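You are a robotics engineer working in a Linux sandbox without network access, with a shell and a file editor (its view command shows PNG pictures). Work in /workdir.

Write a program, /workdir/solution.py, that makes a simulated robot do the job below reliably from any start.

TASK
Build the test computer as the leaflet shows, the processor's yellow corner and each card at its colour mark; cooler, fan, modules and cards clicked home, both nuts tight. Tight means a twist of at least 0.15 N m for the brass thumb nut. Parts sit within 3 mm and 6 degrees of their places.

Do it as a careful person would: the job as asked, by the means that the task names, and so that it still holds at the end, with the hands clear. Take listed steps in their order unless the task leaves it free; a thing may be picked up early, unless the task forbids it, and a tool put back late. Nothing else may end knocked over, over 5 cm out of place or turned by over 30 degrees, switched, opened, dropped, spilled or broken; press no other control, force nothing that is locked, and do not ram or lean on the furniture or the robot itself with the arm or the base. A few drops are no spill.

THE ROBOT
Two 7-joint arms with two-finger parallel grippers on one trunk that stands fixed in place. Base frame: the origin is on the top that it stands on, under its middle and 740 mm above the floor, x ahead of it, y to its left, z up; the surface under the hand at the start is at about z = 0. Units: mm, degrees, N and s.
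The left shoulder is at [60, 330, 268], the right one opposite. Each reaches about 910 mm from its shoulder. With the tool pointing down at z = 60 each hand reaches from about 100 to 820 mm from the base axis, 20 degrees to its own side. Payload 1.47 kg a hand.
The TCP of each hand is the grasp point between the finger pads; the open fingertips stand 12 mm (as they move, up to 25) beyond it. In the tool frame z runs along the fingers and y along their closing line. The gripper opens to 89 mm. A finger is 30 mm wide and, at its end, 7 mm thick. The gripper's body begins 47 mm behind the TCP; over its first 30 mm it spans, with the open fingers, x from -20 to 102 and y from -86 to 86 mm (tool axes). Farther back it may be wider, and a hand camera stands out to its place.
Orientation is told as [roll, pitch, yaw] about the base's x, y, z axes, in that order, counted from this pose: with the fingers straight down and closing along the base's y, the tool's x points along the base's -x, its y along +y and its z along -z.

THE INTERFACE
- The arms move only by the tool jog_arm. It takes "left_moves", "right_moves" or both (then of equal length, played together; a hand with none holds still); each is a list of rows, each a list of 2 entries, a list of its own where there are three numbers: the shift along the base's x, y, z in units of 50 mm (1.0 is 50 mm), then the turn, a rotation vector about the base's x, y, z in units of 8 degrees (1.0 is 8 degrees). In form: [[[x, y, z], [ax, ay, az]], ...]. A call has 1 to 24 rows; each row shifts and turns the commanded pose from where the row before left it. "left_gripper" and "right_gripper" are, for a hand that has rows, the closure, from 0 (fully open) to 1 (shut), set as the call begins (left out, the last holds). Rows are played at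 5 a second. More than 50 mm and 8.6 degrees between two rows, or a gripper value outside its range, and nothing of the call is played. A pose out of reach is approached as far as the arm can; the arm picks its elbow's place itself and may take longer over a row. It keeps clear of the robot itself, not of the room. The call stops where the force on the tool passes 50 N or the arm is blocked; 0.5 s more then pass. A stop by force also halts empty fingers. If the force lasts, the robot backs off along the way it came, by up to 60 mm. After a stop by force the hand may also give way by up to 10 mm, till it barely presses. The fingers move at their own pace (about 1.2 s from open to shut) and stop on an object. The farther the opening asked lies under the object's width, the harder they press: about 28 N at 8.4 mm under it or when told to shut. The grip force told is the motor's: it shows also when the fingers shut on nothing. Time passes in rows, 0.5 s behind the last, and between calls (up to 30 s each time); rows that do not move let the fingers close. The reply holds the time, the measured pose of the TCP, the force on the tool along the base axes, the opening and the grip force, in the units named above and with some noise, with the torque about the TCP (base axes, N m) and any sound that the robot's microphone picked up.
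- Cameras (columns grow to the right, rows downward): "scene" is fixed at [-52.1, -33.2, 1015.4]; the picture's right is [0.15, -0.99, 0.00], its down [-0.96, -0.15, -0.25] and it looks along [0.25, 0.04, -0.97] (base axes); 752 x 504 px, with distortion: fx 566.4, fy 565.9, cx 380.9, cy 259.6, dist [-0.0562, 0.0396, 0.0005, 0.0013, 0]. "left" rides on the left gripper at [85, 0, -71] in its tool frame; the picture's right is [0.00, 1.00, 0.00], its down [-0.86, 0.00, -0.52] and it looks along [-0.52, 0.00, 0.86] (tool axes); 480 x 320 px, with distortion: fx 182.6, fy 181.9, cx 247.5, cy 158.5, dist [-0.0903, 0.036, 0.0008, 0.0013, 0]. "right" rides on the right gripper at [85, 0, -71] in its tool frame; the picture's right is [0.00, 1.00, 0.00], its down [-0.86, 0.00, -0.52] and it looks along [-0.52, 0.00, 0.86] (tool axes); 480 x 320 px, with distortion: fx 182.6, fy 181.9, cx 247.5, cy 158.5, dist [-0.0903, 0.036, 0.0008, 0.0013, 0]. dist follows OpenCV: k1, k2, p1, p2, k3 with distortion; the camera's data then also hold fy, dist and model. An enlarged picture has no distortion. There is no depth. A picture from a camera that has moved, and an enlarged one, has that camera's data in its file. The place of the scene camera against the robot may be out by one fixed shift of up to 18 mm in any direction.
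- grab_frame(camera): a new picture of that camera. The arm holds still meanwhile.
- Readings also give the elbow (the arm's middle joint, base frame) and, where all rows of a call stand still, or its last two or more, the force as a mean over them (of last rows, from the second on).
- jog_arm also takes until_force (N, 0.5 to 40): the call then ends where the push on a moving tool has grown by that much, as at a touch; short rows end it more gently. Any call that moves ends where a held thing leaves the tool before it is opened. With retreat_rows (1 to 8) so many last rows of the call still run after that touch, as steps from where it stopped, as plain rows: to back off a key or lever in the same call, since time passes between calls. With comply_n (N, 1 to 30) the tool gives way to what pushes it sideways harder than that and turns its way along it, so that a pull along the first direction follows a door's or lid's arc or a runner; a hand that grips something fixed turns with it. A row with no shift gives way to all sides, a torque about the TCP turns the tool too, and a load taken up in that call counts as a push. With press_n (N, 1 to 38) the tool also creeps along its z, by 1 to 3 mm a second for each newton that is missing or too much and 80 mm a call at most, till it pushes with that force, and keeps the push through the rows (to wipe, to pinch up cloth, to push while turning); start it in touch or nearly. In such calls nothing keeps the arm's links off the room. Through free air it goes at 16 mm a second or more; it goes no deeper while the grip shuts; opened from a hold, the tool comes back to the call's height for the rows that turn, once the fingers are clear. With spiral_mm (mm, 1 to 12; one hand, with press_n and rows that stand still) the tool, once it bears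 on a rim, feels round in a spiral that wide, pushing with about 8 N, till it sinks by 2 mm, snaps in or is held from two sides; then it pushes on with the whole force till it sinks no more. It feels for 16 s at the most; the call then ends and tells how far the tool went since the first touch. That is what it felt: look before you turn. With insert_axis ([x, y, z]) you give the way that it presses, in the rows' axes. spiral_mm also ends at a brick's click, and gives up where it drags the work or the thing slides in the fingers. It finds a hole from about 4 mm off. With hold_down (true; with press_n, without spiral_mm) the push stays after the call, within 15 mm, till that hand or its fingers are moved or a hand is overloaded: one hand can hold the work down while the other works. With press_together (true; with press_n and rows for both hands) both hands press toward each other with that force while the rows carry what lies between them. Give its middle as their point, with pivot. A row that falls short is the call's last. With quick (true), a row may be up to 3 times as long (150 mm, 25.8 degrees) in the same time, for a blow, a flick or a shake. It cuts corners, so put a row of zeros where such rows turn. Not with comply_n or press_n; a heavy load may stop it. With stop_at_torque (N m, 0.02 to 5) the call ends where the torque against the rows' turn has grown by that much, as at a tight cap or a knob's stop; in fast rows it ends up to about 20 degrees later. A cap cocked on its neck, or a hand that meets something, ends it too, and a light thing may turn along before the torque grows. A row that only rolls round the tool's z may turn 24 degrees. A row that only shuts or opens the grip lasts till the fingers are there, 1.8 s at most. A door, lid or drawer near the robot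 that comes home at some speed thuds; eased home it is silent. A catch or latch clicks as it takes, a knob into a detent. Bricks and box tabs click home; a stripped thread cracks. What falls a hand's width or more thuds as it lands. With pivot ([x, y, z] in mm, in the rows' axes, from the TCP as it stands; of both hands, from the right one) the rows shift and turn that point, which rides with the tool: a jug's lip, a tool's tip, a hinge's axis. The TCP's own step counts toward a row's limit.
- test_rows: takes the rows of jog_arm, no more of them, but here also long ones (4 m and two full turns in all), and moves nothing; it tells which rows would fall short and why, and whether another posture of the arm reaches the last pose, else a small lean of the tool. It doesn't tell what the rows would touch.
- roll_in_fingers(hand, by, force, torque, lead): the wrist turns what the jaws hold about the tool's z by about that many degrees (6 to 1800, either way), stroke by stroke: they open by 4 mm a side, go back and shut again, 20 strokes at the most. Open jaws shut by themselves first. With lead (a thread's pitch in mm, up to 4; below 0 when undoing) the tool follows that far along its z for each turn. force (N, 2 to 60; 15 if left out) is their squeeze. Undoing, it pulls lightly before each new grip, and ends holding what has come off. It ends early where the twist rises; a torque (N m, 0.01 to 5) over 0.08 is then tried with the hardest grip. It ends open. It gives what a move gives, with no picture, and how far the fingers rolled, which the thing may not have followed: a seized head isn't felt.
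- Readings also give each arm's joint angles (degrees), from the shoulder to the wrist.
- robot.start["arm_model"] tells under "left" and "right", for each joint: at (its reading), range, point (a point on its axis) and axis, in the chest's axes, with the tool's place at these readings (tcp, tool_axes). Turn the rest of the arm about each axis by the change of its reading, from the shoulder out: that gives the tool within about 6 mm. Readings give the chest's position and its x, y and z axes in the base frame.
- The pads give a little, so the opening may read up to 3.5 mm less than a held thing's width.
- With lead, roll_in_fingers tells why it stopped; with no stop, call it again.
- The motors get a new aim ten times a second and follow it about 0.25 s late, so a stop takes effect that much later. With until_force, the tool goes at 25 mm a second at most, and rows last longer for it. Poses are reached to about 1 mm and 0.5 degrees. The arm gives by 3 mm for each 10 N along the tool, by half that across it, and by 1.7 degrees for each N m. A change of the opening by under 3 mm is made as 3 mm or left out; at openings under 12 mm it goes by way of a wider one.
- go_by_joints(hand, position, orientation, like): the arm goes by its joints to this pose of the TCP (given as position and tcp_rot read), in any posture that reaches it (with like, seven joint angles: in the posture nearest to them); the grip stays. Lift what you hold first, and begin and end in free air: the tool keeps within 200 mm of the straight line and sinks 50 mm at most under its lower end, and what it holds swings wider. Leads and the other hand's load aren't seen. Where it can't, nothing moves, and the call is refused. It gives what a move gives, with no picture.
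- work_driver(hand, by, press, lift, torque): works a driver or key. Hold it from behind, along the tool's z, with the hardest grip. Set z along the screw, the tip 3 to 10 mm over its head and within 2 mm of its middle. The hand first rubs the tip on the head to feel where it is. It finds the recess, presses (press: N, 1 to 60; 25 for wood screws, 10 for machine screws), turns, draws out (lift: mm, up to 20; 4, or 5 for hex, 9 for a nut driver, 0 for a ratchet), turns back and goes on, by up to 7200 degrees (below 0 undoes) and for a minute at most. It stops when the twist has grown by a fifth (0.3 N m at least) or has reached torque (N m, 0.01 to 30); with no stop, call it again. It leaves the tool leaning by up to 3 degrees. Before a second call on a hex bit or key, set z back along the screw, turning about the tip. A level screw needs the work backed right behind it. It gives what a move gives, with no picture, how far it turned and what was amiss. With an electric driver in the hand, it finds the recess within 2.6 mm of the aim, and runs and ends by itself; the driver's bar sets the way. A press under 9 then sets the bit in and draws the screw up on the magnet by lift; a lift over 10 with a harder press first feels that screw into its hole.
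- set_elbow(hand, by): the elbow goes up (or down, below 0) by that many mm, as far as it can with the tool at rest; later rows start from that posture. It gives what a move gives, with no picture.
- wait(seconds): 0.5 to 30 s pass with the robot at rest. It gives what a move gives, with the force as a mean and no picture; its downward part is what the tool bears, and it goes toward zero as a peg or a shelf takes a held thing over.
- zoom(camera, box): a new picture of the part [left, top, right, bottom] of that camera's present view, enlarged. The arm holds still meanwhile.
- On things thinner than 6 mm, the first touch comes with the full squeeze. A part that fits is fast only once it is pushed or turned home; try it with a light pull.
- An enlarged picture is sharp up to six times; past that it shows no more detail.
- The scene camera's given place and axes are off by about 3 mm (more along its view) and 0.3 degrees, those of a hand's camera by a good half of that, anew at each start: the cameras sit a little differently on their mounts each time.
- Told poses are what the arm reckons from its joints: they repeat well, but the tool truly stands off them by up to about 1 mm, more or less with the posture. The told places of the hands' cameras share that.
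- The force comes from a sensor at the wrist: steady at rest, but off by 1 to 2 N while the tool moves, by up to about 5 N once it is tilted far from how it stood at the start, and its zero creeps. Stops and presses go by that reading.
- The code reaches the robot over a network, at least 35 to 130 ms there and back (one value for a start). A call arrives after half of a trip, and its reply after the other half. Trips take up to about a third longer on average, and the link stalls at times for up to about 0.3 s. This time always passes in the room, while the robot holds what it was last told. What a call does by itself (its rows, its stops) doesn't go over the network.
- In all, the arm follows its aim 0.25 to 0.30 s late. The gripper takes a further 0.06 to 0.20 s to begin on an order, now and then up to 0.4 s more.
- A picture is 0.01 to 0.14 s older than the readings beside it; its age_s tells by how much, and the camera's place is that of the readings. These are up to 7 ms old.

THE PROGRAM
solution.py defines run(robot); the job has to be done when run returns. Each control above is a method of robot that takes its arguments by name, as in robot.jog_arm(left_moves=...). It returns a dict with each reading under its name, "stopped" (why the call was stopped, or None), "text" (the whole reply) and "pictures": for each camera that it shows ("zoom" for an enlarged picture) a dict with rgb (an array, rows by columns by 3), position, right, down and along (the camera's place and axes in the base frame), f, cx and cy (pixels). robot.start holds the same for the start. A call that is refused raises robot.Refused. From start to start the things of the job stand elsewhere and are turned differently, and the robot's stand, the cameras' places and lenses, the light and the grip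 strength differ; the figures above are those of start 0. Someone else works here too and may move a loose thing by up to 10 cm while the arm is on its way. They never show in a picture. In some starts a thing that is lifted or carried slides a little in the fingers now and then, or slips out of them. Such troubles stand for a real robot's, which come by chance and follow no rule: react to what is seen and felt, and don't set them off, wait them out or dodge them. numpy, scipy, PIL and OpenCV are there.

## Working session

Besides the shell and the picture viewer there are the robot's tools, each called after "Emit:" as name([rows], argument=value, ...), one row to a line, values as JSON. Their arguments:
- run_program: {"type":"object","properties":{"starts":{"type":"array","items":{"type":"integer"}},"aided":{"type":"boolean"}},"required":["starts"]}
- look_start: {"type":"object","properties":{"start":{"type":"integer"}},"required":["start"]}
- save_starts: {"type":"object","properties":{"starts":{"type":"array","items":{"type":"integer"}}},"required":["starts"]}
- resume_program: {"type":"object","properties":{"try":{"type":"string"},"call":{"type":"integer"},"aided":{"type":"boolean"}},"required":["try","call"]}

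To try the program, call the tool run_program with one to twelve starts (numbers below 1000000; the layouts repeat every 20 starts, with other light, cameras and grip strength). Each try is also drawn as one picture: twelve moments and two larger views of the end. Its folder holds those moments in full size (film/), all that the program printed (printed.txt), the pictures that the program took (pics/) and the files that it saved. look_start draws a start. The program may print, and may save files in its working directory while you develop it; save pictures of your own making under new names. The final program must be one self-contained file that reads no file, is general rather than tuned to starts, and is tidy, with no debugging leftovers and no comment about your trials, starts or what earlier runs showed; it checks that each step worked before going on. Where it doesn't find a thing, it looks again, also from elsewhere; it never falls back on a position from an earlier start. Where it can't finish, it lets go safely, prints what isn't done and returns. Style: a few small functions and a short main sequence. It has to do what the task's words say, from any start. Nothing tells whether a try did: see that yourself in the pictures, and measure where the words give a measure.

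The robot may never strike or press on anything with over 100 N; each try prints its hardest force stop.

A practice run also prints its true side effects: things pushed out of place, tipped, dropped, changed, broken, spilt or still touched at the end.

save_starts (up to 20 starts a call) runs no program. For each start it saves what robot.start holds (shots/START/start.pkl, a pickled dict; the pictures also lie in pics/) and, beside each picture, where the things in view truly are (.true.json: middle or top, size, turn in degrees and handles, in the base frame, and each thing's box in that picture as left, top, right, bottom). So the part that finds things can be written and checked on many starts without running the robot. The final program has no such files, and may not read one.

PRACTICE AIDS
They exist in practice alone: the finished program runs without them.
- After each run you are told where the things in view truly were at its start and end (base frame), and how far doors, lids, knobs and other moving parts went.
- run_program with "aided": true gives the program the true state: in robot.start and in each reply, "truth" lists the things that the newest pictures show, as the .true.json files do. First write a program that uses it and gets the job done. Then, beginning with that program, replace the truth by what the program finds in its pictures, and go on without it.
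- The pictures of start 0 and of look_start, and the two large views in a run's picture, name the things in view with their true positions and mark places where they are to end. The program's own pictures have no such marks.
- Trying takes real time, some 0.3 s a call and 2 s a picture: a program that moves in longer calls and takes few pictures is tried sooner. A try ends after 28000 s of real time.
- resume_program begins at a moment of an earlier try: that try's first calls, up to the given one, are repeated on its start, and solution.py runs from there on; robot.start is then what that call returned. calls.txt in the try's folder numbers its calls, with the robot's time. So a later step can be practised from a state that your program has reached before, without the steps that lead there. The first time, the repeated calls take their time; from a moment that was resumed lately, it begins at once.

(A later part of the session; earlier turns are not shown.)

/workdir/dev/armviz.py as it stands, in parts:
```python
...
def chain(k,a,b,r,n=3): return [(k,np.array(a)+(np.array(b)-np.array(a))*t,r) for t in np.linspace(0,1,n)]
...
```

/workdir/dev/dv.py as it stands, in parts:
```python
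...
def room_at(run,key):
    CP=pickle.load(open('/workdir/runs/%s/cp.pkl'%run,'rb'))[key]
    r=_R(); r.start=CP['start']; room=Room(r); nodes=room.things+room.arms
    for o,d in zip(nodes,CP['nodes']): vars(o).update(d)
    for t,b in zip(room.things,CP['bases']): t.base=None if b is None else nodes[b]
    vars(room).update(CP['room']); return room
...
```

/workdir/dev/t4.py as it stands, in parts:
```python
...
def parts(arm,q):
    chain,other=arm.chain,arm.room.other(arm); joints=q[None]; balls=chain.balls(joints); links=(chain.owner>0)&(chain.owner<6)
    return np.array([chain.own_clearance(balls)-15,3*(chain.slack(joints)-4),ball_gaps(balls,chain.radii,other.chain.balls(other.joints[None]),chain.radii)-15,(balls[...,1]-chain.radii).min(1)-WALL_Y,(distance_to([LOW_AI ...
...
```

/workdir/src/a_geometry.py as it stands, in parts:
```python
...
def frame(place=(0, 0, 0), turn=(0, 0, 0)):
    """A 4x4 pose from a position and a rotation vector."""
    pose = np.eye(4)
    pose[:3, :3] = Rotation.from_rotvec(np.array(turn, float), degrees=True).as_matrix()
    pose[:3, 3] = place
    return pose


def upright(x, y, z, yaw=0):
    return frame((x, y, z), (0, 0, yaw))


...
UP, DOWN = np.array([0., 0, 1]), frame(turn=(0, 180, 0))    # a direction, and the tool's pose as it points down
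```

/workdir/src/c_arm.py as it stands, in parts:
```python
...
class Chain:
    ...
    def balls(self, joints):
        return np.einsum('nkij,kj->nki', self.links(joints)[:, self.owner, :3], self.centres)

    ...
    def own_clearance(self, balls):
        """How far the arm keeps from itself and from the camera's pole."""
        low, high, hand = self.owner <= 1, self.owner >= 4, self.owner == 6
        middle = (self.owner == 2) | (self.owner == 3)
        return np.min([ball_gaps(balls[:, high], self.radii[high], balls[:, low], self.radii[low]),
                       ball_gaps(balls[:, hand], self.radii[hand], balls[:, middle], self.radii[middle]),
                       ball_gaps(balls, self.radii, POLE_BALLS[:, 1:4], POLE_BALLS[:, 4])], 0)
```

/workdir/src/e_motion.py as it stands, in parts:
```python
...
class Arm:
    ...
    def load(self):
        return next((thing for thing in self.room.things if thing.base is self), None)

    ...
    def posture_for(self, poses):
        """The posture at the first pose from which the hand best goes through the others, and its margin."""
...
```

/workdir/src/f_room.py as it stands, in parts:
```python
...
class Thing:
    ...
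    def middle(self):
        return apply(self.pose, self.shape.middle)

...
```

```bash
cd /workdir && sed -n 164,178p runs/049_start134/printed.txt | cut -c1-200; sed -n '/== 2 fan/,/== 3/p' runs/049_start134/printed.txt | tail -16 | cut -c1-200; echo; cat runs/0[34]*/printed.txt | grep -o "heard: [^|]*" | sort | uniq -c; grep -B3 -A9 pop runs/048_start61/printed.txt | cut -c1-200
```

```text
  #133 209s jog r {'force': 4} p[368.1, 13.8, 91.0] r[0.0, -8.9, -171.6] F[-0.4, -0.3, -0.4] g50.0/27  stopped in row 3 (right hand): the force on the tool changed by as much as was asked; the command
  * touch 5.96
  #134 227s jog r {'n': 10, 'mm': 4} p[367.6, 13.5, 87.7] r[-0.5, -8.7, -173.3] F[1.4, -2.5, 7.4] g50.0/27  the right tool went since the first touch: [-0.9, -0.4, 1.1] | heard: pop
  #135 228s jog r {'n': 1} p[367.8, 13.5, 87.7] r[-0.5, -9.0, -173.3] F[-0.7, 0.4, 2.8] g50.0/27  
  * felt [-1.28  0.58 -2.5 ]
  #136 231s jog r  p[367.8, 13.4, 87.6] r[-0.6, -9.0, -173.3] F[-1.9, -0.1, 8.4] g50.0/27  
  #137 234s jog r  p[367.7, 13.3, 87.5] r[-0.7, -8.8, -173.3] F[-0.1, 0.0, 12.4] g50.0/28  
  #138 236s jog r  p[367.7, 13.3, 87.3] r[-0.8, -8.7, -173.4] F[-0.8, -0.4, 17.7] g50.0/28  
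  #139 239s jog r  p[367.5, 13.2, 87.0] r[-0.9, -8.5, -173.5] F[-2.0, -1.2, 23.5] g50.3/27  
  #140 242s jog r  p[367.5, 12.8, 85.7] r[-1.1, -8.3, -173.8] F[-1.5, 0.1, 25.7] g50.3/28  heard: snap
  #141 244s jog r  p[367.0, 12.9, 84.3] r[-0.9, -8.2, -173.9] F[0.1, -0.5, 3.2] g50.3/28  heard: snap, pop
  * press False [-1.63  1.06  0.99]
  #142 245s jog r  p[367.0, 12.2, 103.8] r[-1.2, -7.8, -175.8] F[-0.3, -0.1, -0.6] g50.3/28  
  #143 247s jog r  p[367.2, 12.2, 170.0] r[-1.2, -7.8, -175.8] F[-0.5, -0.1, -0.5] g50.3/28  
  #144 248s jog r  p[367.4, 12.3, 170.6] r[-0.8, -8.2, -173.8] F[-0.4, 0.0, -0.4] g50.3/28  
  #158 265s jog r {'force': 6} p[366.9, 13.3, 93.9] r[0.1, -7.4, -172.2] F[-0.2, -0.1, -0.4] g50.3/27  
  #159 266s jog r {'force': 4} p[366.3, 13.0, 91.0] r[0.1, -7.5, -172.1] F[-0.9, -0.6, 0.4] g50.3/27  stopped in row 4 (right hand): the force on the tool changed by as much as was asked; the commande
  * touch 6.38
  #160 271s jog r {'n': 10, 'mm': 4} p[365.9, 12.1, 85.6] r[-0.7, -7.9, -173.7] F[-0.5, -0.6, 1.2] g50.3/27  the right tool went since the first touch: [0.1, -1.0, -4.9] | stopped in row 4 (right hand
  #161 273s jog r {'n': 1} p[365.9, 12.2, 85.6] r[-0.7, -7.9, -173.7] F[-0.2, -0.3, 0.7] g50.3/28  
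  * felt [-1.1   0.5  -0.85]
  #162 275s jog r  p[365.9, 12.1, 85.5] r[-0.8, -7.9, -173.6] F[-0.8, -0.8, 5.7] g50.3/28  
  #163 278s jog r  p[365.9, 12.1, 85.4] r[-0.8, -7.8, -173.6] F[-1.5, -1.5, 11.2] g50.3/27  
  #164 280s jog r  p[365.8, 12.0, 85.3] r[-1.0, -7.6, -173.6] F[-0.8, -0.5, 15.2] g50.3/27  
  #165 283s jog r  p[365.6, 12.0, 84.3] r[-0.9, -7.6, -173.6] F[-1.0, -0.2, 18.6] g50.0/28  heard: snap
  #166 285s jog r  p[365.7, 12.0, 84.3] r[-0.8, -7.7, -173.5] F[-0.6, -0.8, 2.7] g50.0/27  
  * press True [-1.16  0.67  0.46]
  #167 287s jog r {'gripper': 0.35} p[366.2, 12.4, 82.8] r[-0.7, -7.3, -173.5] F[-0.4, -0.3, 0.1] g58.1/0  
  #168 289s jog r  p[365.6, 12.3, 103.0] r[-0.7, -7.3, -173.5] F[-0.5, -0.2, 0.0] g58.1/0  
  #169 290s jog r  p[365.7, 11.6, 169.7] r[-0.7, -7.3, -173.5] F[-0.5, -0.2, 0.1] g58.1/0  
== 3 regulator call 169

      3 heard: pop
      1 heard: pop 
    241 heard: snap
      9 heard: snap 
      1 heard: snap, pop
      2 heard: snap, snap
      8 heard: thud
      6 heard: thud 
  #146 252s jog l {'force': 6} p[280.9, 142.3, 93.3] r[0.0, 1.2, 2.5] F[-0.2, -0.1, -0.2] g49.9/27  
  #147 254s jog l {'force': 4} p[281.3, 141.9, 88.9] r[0.1, 1.2, 2.5] F[2.2, 1.5, -0.8] g49.9/27  stopped in row 4 (left hand): the force on the tool changed by as much as was asked; the commanded pos
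  * touch 5.01
  #148 262s jog l {'n': 10, 'mm': 4} p[280.7, 143.3, 84.0] r[-0.7, -0.1, 2.6] F[-0.2, -0.7, 2.1] g49.9/27  the left tool went since the first touch: [-0.6, 1.4, -0.4] | heard: pop | stopped in row 4 (
  #149 264s jog l {'n': 1} p[280.7, 143.3, 84.1] r[-0.7, -0.2, 2.6] F[0.1, -0.9, 0.5] g49.9/27  
  * felt [-0.41  1.07 -0.22]
  #150 266s jog l  p[281.0, 143.3, 83.7] r[-0.7, -0.2, 2.6] F[-0.2, -0.5, 6.5] g49.9/27  
  #151 269s jog l  p[281.2, 143.3, 83.3] r[-1.0, -0.4, 2.5] F[-1.0, -1.0, 12.9] g49.9/27  
  #152 272s jog l  p[280.9, 142.4, 82.8] r[-0.9, -0.5, 2.7] F[-0.1, -2.1, 17.5] g49.9/27  heard: snap, snap
  #153 274s jog l  p[280.9, 142.4, 82.8] r[-0.7, -0.4, 2.7] F[-0.3, -0.1, 3.5] g49.9/27  
  * press True [-0.6   0.16  1.07]
  #154 275s jog l {'gripper': 0.35} p[281.1, 142.4, 81.7] r[-0.7, -0.4, 2.7] F[0.0, -0.2, 0.3] g58.1/0  
  #155 277s jog l  p[281.2, 143.0, 101.7] r[-0.8, -0.4, 2.7] F[0.0, -0.3, 0.1] g58.1/0  
```

```bash
cd /workdir && for f in runs/04[4-9]*/printed.txt; do awk -v f=$f '/^== /{p=$3} (p=="fan"||p=="cooler") && /\* (touch|felt|press)|went since/ {s=$0; sub(/.*went since the first touch:/,"SP",s); gsub(/  +/," ",s); out[p]=out[p] s} END {print substr(f,6,12), "C:", out["cooler"], " F:", out["fan"]}' $f; done | sed 's/\* //g; s/press True/OK/g; s/ | heard://g' | cut -c1-260
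```

```text
044_start50/ C:   F: 
044_start53/ C:   F: 
044_start55/ C:   F: 
044_start57/ C:   F: 
045_start55/ C:   F: 
045_start57/ C:   F: 
046_start70/ C:  touch 6.31SP [0.7, -0.6, -0.1] felt [ 1.17 0.41 -2.21] OK [ 0.89 0.07 -0.41]  F:  touch 1.2 OK [ 0.06 -0.71 0.7 ]
046_start71/ C:  touch 2.07 OK [-0.21 0.08 -0.77]  F:  touch 7.04SP [-0.1, -2.0, -6.2] | stopped in row 4 (right hand): it sank and bears again, or is held from two sides; the commanded pose is now the measured one felt [-1.36 0.4 -0.88] OK [-1.32 0.29 0.82]
046_start72/ C:  touch 2.07 OK [ 0.02 -0.08 -0.77]  F:  touch 6.14SP [0.2, -0.4, -4.7] | stopped in row 4 (right hand): it sank and bears again, or is held from two sides; the commanded pose is now the measured one felt [-0.57 0.08 -1.36] OK [-0.52 -0.13 0.24]
046_start73/ C:  touch 5.27SP [-0.4, -0.2, -1.1] snap | stopped in row 4 (right hand): it sank and bears again, or is held from two sides; the commanded pose is now the measured one felt [ 0.39 -0.1 -0.37] OK [ 0.39 -0.1 -0.37]  F:  touch 0.84 OK [-0.67 -0.3 0
047_start72/ C:   F: 
048_start61/ C:  touch 5.66SP [-1.4, -0.5, -3.7] felt [-1.21 0.07 -2.35] OK [-1.31 0.37 -0.75]  F:  touch 5.01SP [-0.6, 1.4, -0.4] pop | stopped in row 4 (left hand): it sank and bears again, or is held from two sides; the commanded pose is now the measured on
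048_start62/ C:  touch 1.7 OK [ 0.32 0.61 -0.64]  F:  touch 7.41SP [-2.0, -0.2, -6.0] | stopped in row 4 (right hand): it sank and bears again, or is held from two sides; the commanded pose is now the measured one felt [-1.77 -0.39 -1.18] OK [-1.64 0.12 0.53]
048_start63/ C:  touch 1.96 OK [ 0.11 -0.78 -0.66]  F: 
048_start64/ C:  touch 2.02 OK [-0.04 0.05 -0.64]  F:  touch 7.3SP [-0.5, -0.1, -4.7] | stopped in row 4 (right hand): it sank and bears again, or is held from two sides; the commanded pose is now the measured one felt [-0.9 -1.25 -1.33] OK [-0.89 -0.94 0.17]
048_start65/ C:   F: 
048_start67/ C:   F: 
048_start68/ C:  touch 6.59SP [-0.6, -0.5, 0.2] felt [ 0.16 -0.23 -2.09] OK [ 0.16 -0.32 0.01]  F:  touch 6.64SP [-3.0, -0.8, -5.8] | stopped in row 4 (right hand): it sank and bears again, or is held from two sides; the commanded pose is now the measured one 
048_start69/ C:  touch 1.49 OK [-0.4 -0.54 -0.58]  F:  touch 1.27 OK [-0.71 -0.74 0.91]
049_start120 C:  touch 6.23SP [0.2, 0.7, -4.3] | stopped in row 4 (left hand): it sank and bears again, or is held from two sides; the commanded pose is now the measured one felt [ 0.97 -0.49 -1.53] OK [ 1.07 -0.29 -0.43]  F:  touch 1.3 OK [-0.57 -0.45 0.39]
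049_start126 C:  touch 7.19SP [-0.4, -0.2, -3.9] felt [ 0.02 -0.24 -2.59] OK [-0.48 -0.65 -1.09]  F:  touch 7.12SP [-2.5, -0.6, -6.0] | stopped in row 4 (right hand): it sank and bears again, or is held from two sides; the commanded pose is now the measured on
049_start134 C:  touch 1.71 OK [ 0.06 0.4 -0.51]  F:  touch 5.96SP [-0.9, -0.4, 1.1] pop felt [-1.28 0.58 -2.5 ] press False [-1.63 1.06 0.99] touch 6.38SP [0.1, -1.0, -4.9] | stopped in row 4 (right hand): it sank and bears again, or is held from two sides; t
049_start135 C:  touch 5.99SP [-0.4, 0.2, 0.1] felt [ 0.19 0.48 -1.79] OK [ 0.4 0.68 -0.49]  F:  touch 6.33SP [0.0, -0.2, -3.8] pop felt [-0.34 0.81 -1.74] OK [-0.9 0.09 0.74]
049_start136 C:  touch 1.68 OK [ 0.3 0.33 -0.49]  F:  touch 9.48SP [-1.0, -0.5, -5.9] | stopped in row 4 (right hand): it sank and bears again, or is held from two sides; the commanded pose is now the measured one felt [ 1.2 0.11 -3.21] OK [ 1.49 0.1 -0.01]
049_start137 C:  touch 1.21 OK [ 0.64 -0.05 0.39]  F:  touch 0.75 OK [0.22 0.15 1.13]
049_start138 C:  touch 1.63 OK [ 0.12 0.41 -0.43]  F:  touch 0.66 OK [-0.01 -0.16 0.84]
049_start139 C:  touch 1.41 OK [ 0.25 -0.2 -0.31]  F:  touch 5.44SP [-0.8, 0.1, 1.0] pop felt [-1.03 -0.69 -1.96] OK [-1.31 -1.2 -1.07]
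```

```bash
cd /workdir && export PYTHONPATH=$PYTHONPATH:dev; cat > v/t1.py <<'EOF'
from dv import *
room=room_at('049_start134','s690'); part=room.parts[11]
print(part.middle)
for arm in room.arms:
  for back in (30,-40,120):
    o=[]
    for yaw in range(0,360,45):
        hover = upright(*part.middle[:2], 175 + part.shape.radius, yaw) @ DOWN @ frame((back, 0, 0))
        posture, margin = arm.posture_for([hover])
        o.append('%4.0f'%margin+('/%3.0f'%arm.chain.own_clearance(arm.chain.balls(posture[None]))[0] if posture is not None else ''))
        if margin>0 and arm.side=='right' and back<100: print(yaw,back,posture.round())
    print(arm.side,back,*o)
EOF
python3 v/t1.py; grep -n -B2 "REFUSED" runs/049_start134/printed.txt | grep "go_ " | cut -c1-170 | head -5; wc -l v/base.txt; grep -A14 "#676" runs/049_start134/printed.txt | cut -c1-200 | head -8
```

```text
[ 135.3  -327.64   12.32]
right 30  -59/-44  -66/-51  -45/-30  -18/ -3   -0/ 15  -19/ -3  -46/-31  -69/-52
right -40  -60/-45  -39/-24  -42/-27  -69/-54  -68/-53  -71/-56  -42/-27  -42/-27
right 120  -58/-43  -34/-19  -53/ 32    8/ 83   35/ 59   28/ 56  -17/ -2  -86/-17
left 30  -59/ 83  -68/ 83  -49/ 89  -21/ 98   -1/100  -18/104  -46/ 91  -78/ 81
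left -40  -62/104  -41/108  -43/ 88  -69/ 74  -68/ 77  -74/ 82  -44/ 76  -40/ 98
left 120  -80/ 36 -1000 -1000 -1000   24/134   35/133  -23/ 82  -96/ 32
777-  #691 1278s go_ r  p[218.8, -336.7, 376.5] r[-2.2, 0.0, -177.7] F[-0.5, -0.3, 0.3] g10.0/0 [7, -60, -5, 135, -2, 105, 2] 
790-  #705 1301s go_ r  p[177.1, -302.5, 326.5] r[-3.8, 5.1, -172.1] F[-0.7, -0.4, 0.0] g20.0/0 [-2, -78, 2, 149, 7, 105, -8] 
791-  #706 1302s go_ r  p[153.1, -340.5, 335.6] r[1.4, -1.9, 173.3] F[-0.4, 0.0, 0.1] g20.0/0 [-10, -75, 2, 145, 0, 112, -3] 
807-  #723 1358s go_ l  p[384.4, -34.7, 443.4] r[-4.6, 9.5, 178.8] F[0.0, 0.2, 0.4] g88.8/0 [66, 4, -13, 77, -9, 96, 51] 
822-  #739 1404s go_ l  p[384.0, -32.9, 436.4] r[-1.5, 4.4, 179.3] F[0.0, 0.1, 0.0] g88.4/0 [68, 4, -18, 78, -3, 96, 48] 
225 v/base.txt
  #676 1253s jog r  p[317.9, -316.0, 143.0] r[-0.3, -18.7, 88.7] F[-0.5, -0.2, 0.0] g0.0/19  stopped in row 4 (right hand): the held thing left the tool; the commanded pose is now the measured one
nut: the right hand met something
  #678 1256s jog r {'gripper': 0.89} p[318.0, -316.0, 142.9] r[-0.3, -18.8, 88.7] F[-0.6, -0.2, 0.1] g10.0/0  
  #679 1258s jog r  p[317.7, -316.2, 162.7] r[-0.3, -18.8, 88.7] F[-0.6, -0.1, 0.0] g10.0/0  
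  #680 1259s jog r  p[317.6, -316.4, 171.9] r[-0.3, -18.8, 88.7] F[-0.8, -0.4, 0.1] g10.0/0  
  #682 1261s go_ l  p[345.1, 349.9, 499.5] r[0.1, 0.0, 179.9] F[0.1, 0.2, 0.3] g88.4/0 [55, -35, -30, 95, -19, 115, 21] 
  #683 1263s go_ r  p[331.7, -272.7, 363.4] r[-8.9, -9.0, 147.5] F[-0.6, -0.3, -0.1] g10.0/0 [-20, -39, 13, 127, 20, 95, 25] 
  #684 1264s go_ r  p[344.5, -350.1, 499.7] r[-0.2, 0.2, -179.9] F[-0.4, -0.2, -0.2] g10.0/0 [14, -28, -11, 96, -5, 111, 3] 
```

```bash
cd /workdir && pkill -f mock.py; export PYTHONPATH=$PYTHONPATH:dev; cat > dev/ms.py <<'EOF'
import sys,pickle,re,collections
sys.argv+=['']
R=sorted(pickle.load(open('v/%s.pkl'%sys.argv[1],'rb')),key=lambda r:r['seed'])
def line(r): return '%5d %-4s %-9s %-30s %s c%d p%d %.0fs !%d %s %s'%(r['seed'],r['name'][:4],r['head'],r['start'],'ok ' if r['ok'] else 'BAD',r['calls'],r['pics'],r['cpu'],r['log'].count(r['name']+':'),r['hits'] or '','' if r['ok'] else r['end']+' '+r['log'].strip().split('\n')[-1][-40:])
if sys.argv[2].isdigit():
    for r in R:
        if str(r['seed']) in sys.argv[2:]: print(line(r)); print(re.sub(r'\s*\n\s*',' | ',re.sub(r' +',' ',r['log']))[:1800])
else:
    by=collections.defaultdict(list)
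    for r in R: by[r['name']].append(r)
    print(*['%s %d/%d c%.0f;'%(n[:4],sum(r['ok'] for r in v),len(v),sum(r['calls'] for r in v)/len(v)) for n,v in by.items()],'total %d/%d'%(sum(r['ok'] for r in R),len(R)))
    for r in R:
        if not r['ok'] or sys.argv[2]=='slow' and (r['calls']>130 or max(r['hits'].values(),default=0)>9): print(line(r))
EOF
python3 dev/ms.py base slow; python3 dev/ms.py base 1005
```

```text
proc 17/21 c66; cool 19/21 c94; fan 21/21 c27; regu 19/21 c44; memo 40/42 c70; card 34/40 c69; clam 20/20 c18; nut 38/39 c43; total 208/225
    1 proc L9 seat   chassis(55,25,28) t4           BAD c267 p240 25s !12 {'chassis': 32} chassis(55,25,28) t4 processor: the fingers missed it
    4 proc L14 way   chassis(49,25,28) t4           BAD c265 p240 25s !12 {'chassis': 32} chassis(49,25,28) t4 processor: the fingers missed it
    8 proc L14 seat  chassis(54,25,28) t4           BAD c263 p240 22s !12 {'chassis': 32} chassis(54,25,28) t4 processor: the fingers missed it
   15 proc L18 way   chassis(-82,103,11) t169       BAD c106 p216 78s !12  chassis(-82,103,11) t169 processor: no hand can get at it
   18 proc L17 way   table(224,-82,7) t10           ok  c186 p118 28s !4  
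 1005 cool L8 way    chip(-86,69,33) t157           BAD c465 p290 226s !12  table(360,72,23) t180 cooler: it is not where it was
 1017 cool L19 way   chassis(57,-26,41) t90         BAD c1065 p458 386s !12 {'chassis': 4, 'stand': 3} table(77,-17,29) t161 cooler: the left hand met something
 2006 fan  L3 way    chip(-100,-38,16) t23          ok  c114 p87 61s !4 {'chassis': 40} 
 3004 regu L6 seat   chassis(100,21,37) t43         BAD c106 p216 34s !12  chassis(100,21,37) t44 ulator: no hand can take it to its place
 3005 regu L11 seat  chassis(102,23,34) t53         BAD c106 p216 36s !12  chassis(102,23,34) t53 ulator: no hand can take it to its place
 3013 regu L17 lift  chip(33,72,20) t65             ok  c56 p42 6s !1 {'chip holder': 30} 
 3016 regu L13 lift  chip(57,51,33) t27             ok  c18 p20 2s !0 {'chip holder': 14} 
 4003 memo L2 lift   chip(-34,-64,18) t90           ok  c32 p22 5s !0 {'chip holder': 22, 'memory module': 5} 
 4012 memo L18 lift  chip(-41,-67,18) t90           ok  c139 p91 21s !3 {'memory module': 4, 'chip holder': 3, 'chassis': 6} 
 4016 memo L11 lift  chip(-35,-81,17) t90           ok  c169 p72 50s !1 {'chip holder': 7, 'memory module': 10} 
 4018 memo L15 way   chassis(111,-65,25) t90        ok  c31 p22 4s !0 {'chassis': 16} 
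 4019 memo L13 way   chassis(91,-48,28) t109        BAD c138 p219 43s !12 {'chassis': 3, 'cooler': 6} chassis(96,11,30) t172 memory module: no hand can get at it
 5002 memo L14 way   table(233,-79,20) t85          ok  c33 p22 6s !0 {'chassis': 20, 'chip holder': 8} 
 5004 memo L0 lift   chip(-32,-81,17) t92           ok  c33 p22 6s !0 {'chip holder': 11} 
 5014 memo L8 way    chassis(65,-93,31) t98         ok  c444 p242 89s !8 {'memory module': 2, 'stand': 8, 'chassis': 3} 
 5016 memo L13 seat  table(260,-53,9) t56           BAD c106 p216 80s !12  table(260,-53,9) t56 module: no hand can take it to its place
 6000 card L15 seat  chassis(-86,18,31) t90         BAD c309 p220 69s !12 {'chassis': 5, 'memory module': 4} table(150,-19,158) t90 card: it cannot be got into a good grip
 6002 card L11 lift  card(-56,4,52) t21             BAD c128 p220 31s !12 {'card': 26, 'card holder': 2} card(-52,4,50) t28 card: no hand can take it to its place
 6004 card L18 lift  card(-47,-1,47) t39            BAD c106 p216 24s !12  card(-47,-1,47) t39 card: no hand can take it to its place
 6008 card L4 lift   card(-76,-8,43) t36            ok  c58 p60 10s !2 {'card': 12} 
 6010 card L18 way   chassis(-101,54,31) t90        BAD c141 p216 36s !12 {'chassis': 6} chassis(15,-34,49) t46 card: no hand can take it to its place
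 6012 card L10 lift  card(-51,17,42) t45            BAD c126 p220 23s !12 {'card': 7} card(-51,17,42) t45 card: no hand can take it to its place
 6015 card L0 lift   card(-58,-9,53) t27            BAD c228 p238 71s !12 {'card': 26} card(-59,-9,52) t27 card: the left hand met something
 6016 card L11 lift  card(-78,-31,38) t38           ok  c222 p200 44s !11 {'card': 67} 
 6017 card L3 lift   card(-81,-33,44) t36           ok  c18 p20 6s !0 {'card': 25} 
 6019 card L15 lift  card(-89,19,25) t120           ok  c151 p122 21s !5 {'card holder': 7} 
 8002 card L0 lift   card(48,25,31) t77             ok  c88 p48 16s !1 {'card holder': 43, 'clamp bar': 4} 
 8009 card L16 lift  card(56,-4,31) t68             ok  c57 p42 5s !1 {'card holder': 8, 'clamp bar': 10} 
 8017 card L12 lift  card(58,-4,31) t66             ok  c75 p46 13s !1 {'clamp bar': 14, 'card holder': 7} 
 9012 clam L2 way    chassis(-55,-63,40) t153       ok  c18 p20 2s !0 {'card': 36, 'chassis': 2} 
10001 nut  L8 way    table(344,-150,12) t90         ok  c41 p26 11s !0 {'chip holder': 13} 
11015 nut  L15 way   chassis(57,68,23) t180         BAD c106 p216 480s !12  chassis(57,68,22) t180 nut: no hand can get at it
11017 nut  L8 way    table(400,52,7) t180           ok  c137 p92 78s !3 {'clamp bar': 26} 
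 1005 cool L8 way    chip(-86,69,33) t157           BAD c465 p290 226s !12  table(360,72,23) t180 cooler: it is not where it was
 * pick left tilt 156.0 tool tilt 34.8 mid [17.8 -0. 7.5] | * lay [ 407.3 -432.7 31.1] tool tilt 65.0 part tilt 65.0 margin 23.2 | cooler: it is not where it was | * drag right [-15.6 37.6 0. ] margin -1.1 | * pick right tilt 178.5 tool tilt 8.7 mid [-16.6 -0. 15.4] | * lay [360. 9.3 59.4] tool tilt 75.0 part tilt 95.0 margin 23.1 | cooler: it is not where it was | * drag right [ -0. -40.7 0. ] margin 35.0 | * pick left tilt 118.4 tool tilt 41.6 mid [14.6 0. 11.1] | * lay [ 406. -431.9 31.1] tool tilt 65.0 part tilt 95.0 margin 24.8 | cooler: it is not where it was | * drag right [-15.6 37.6 0. ] margin -1.1 | * pick right tilt 179.1 tool tilt 10.4 mid [17.8 0. 7.5] | * lay [360. 3.4 27.5] tool tilt 55.0 part tilt 115.0 margin 24.0 | * pick left tilt 120.4 tool tilt 9.7 mid [17.8 0. 7.5] | cooler: the left hand met something | * pick right tilt 117.1 tool tilt 22.9 mid [17.8 0. 7.5] | * lay [360. 4.3 30.8] tool tilt 60.0 part tilt 80.0 margin 23.9 | cooler: it is not where it was | * drag right [ -0. -40.7 0. ] margin 35.0 | * pick left tilt 117.7 tool tilt 42.3 mid [14.7 -0. 10.8] | cooler: the left hand met something | * drag right [ -0. -40.7 0. ] margin 35.0 | cooler: it is not where it was | * drag right [ -0. -40.7 0. ] margin 35.0 | * drag right [ -0. -40.7 0. ] margin 35.0 | cooler: it is not where it was | * drag right [ -0. -40.7 0. ] margin 35.0 | * drag right [ -0. -40.7 0. ] margin 35.0 | cooler: it is not where it was | * drag right [ -0. -40.7 0. ] margin 35.0 | * drag right [ -0. -40.7 0. ] margin 35.0 | cooler: it is not where it was | * drag right [ -0. -40.7 0. ] margin 35.0 | * drag right [ -0. -40.7 0. ] margin 35.0 | cooler: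 it is not where it was | * drag right [ -0. -40.7 0. ] margin 35.0 | * drag right [ -0. -40.7 0. ] margin 35.0 | cooler: it i
```

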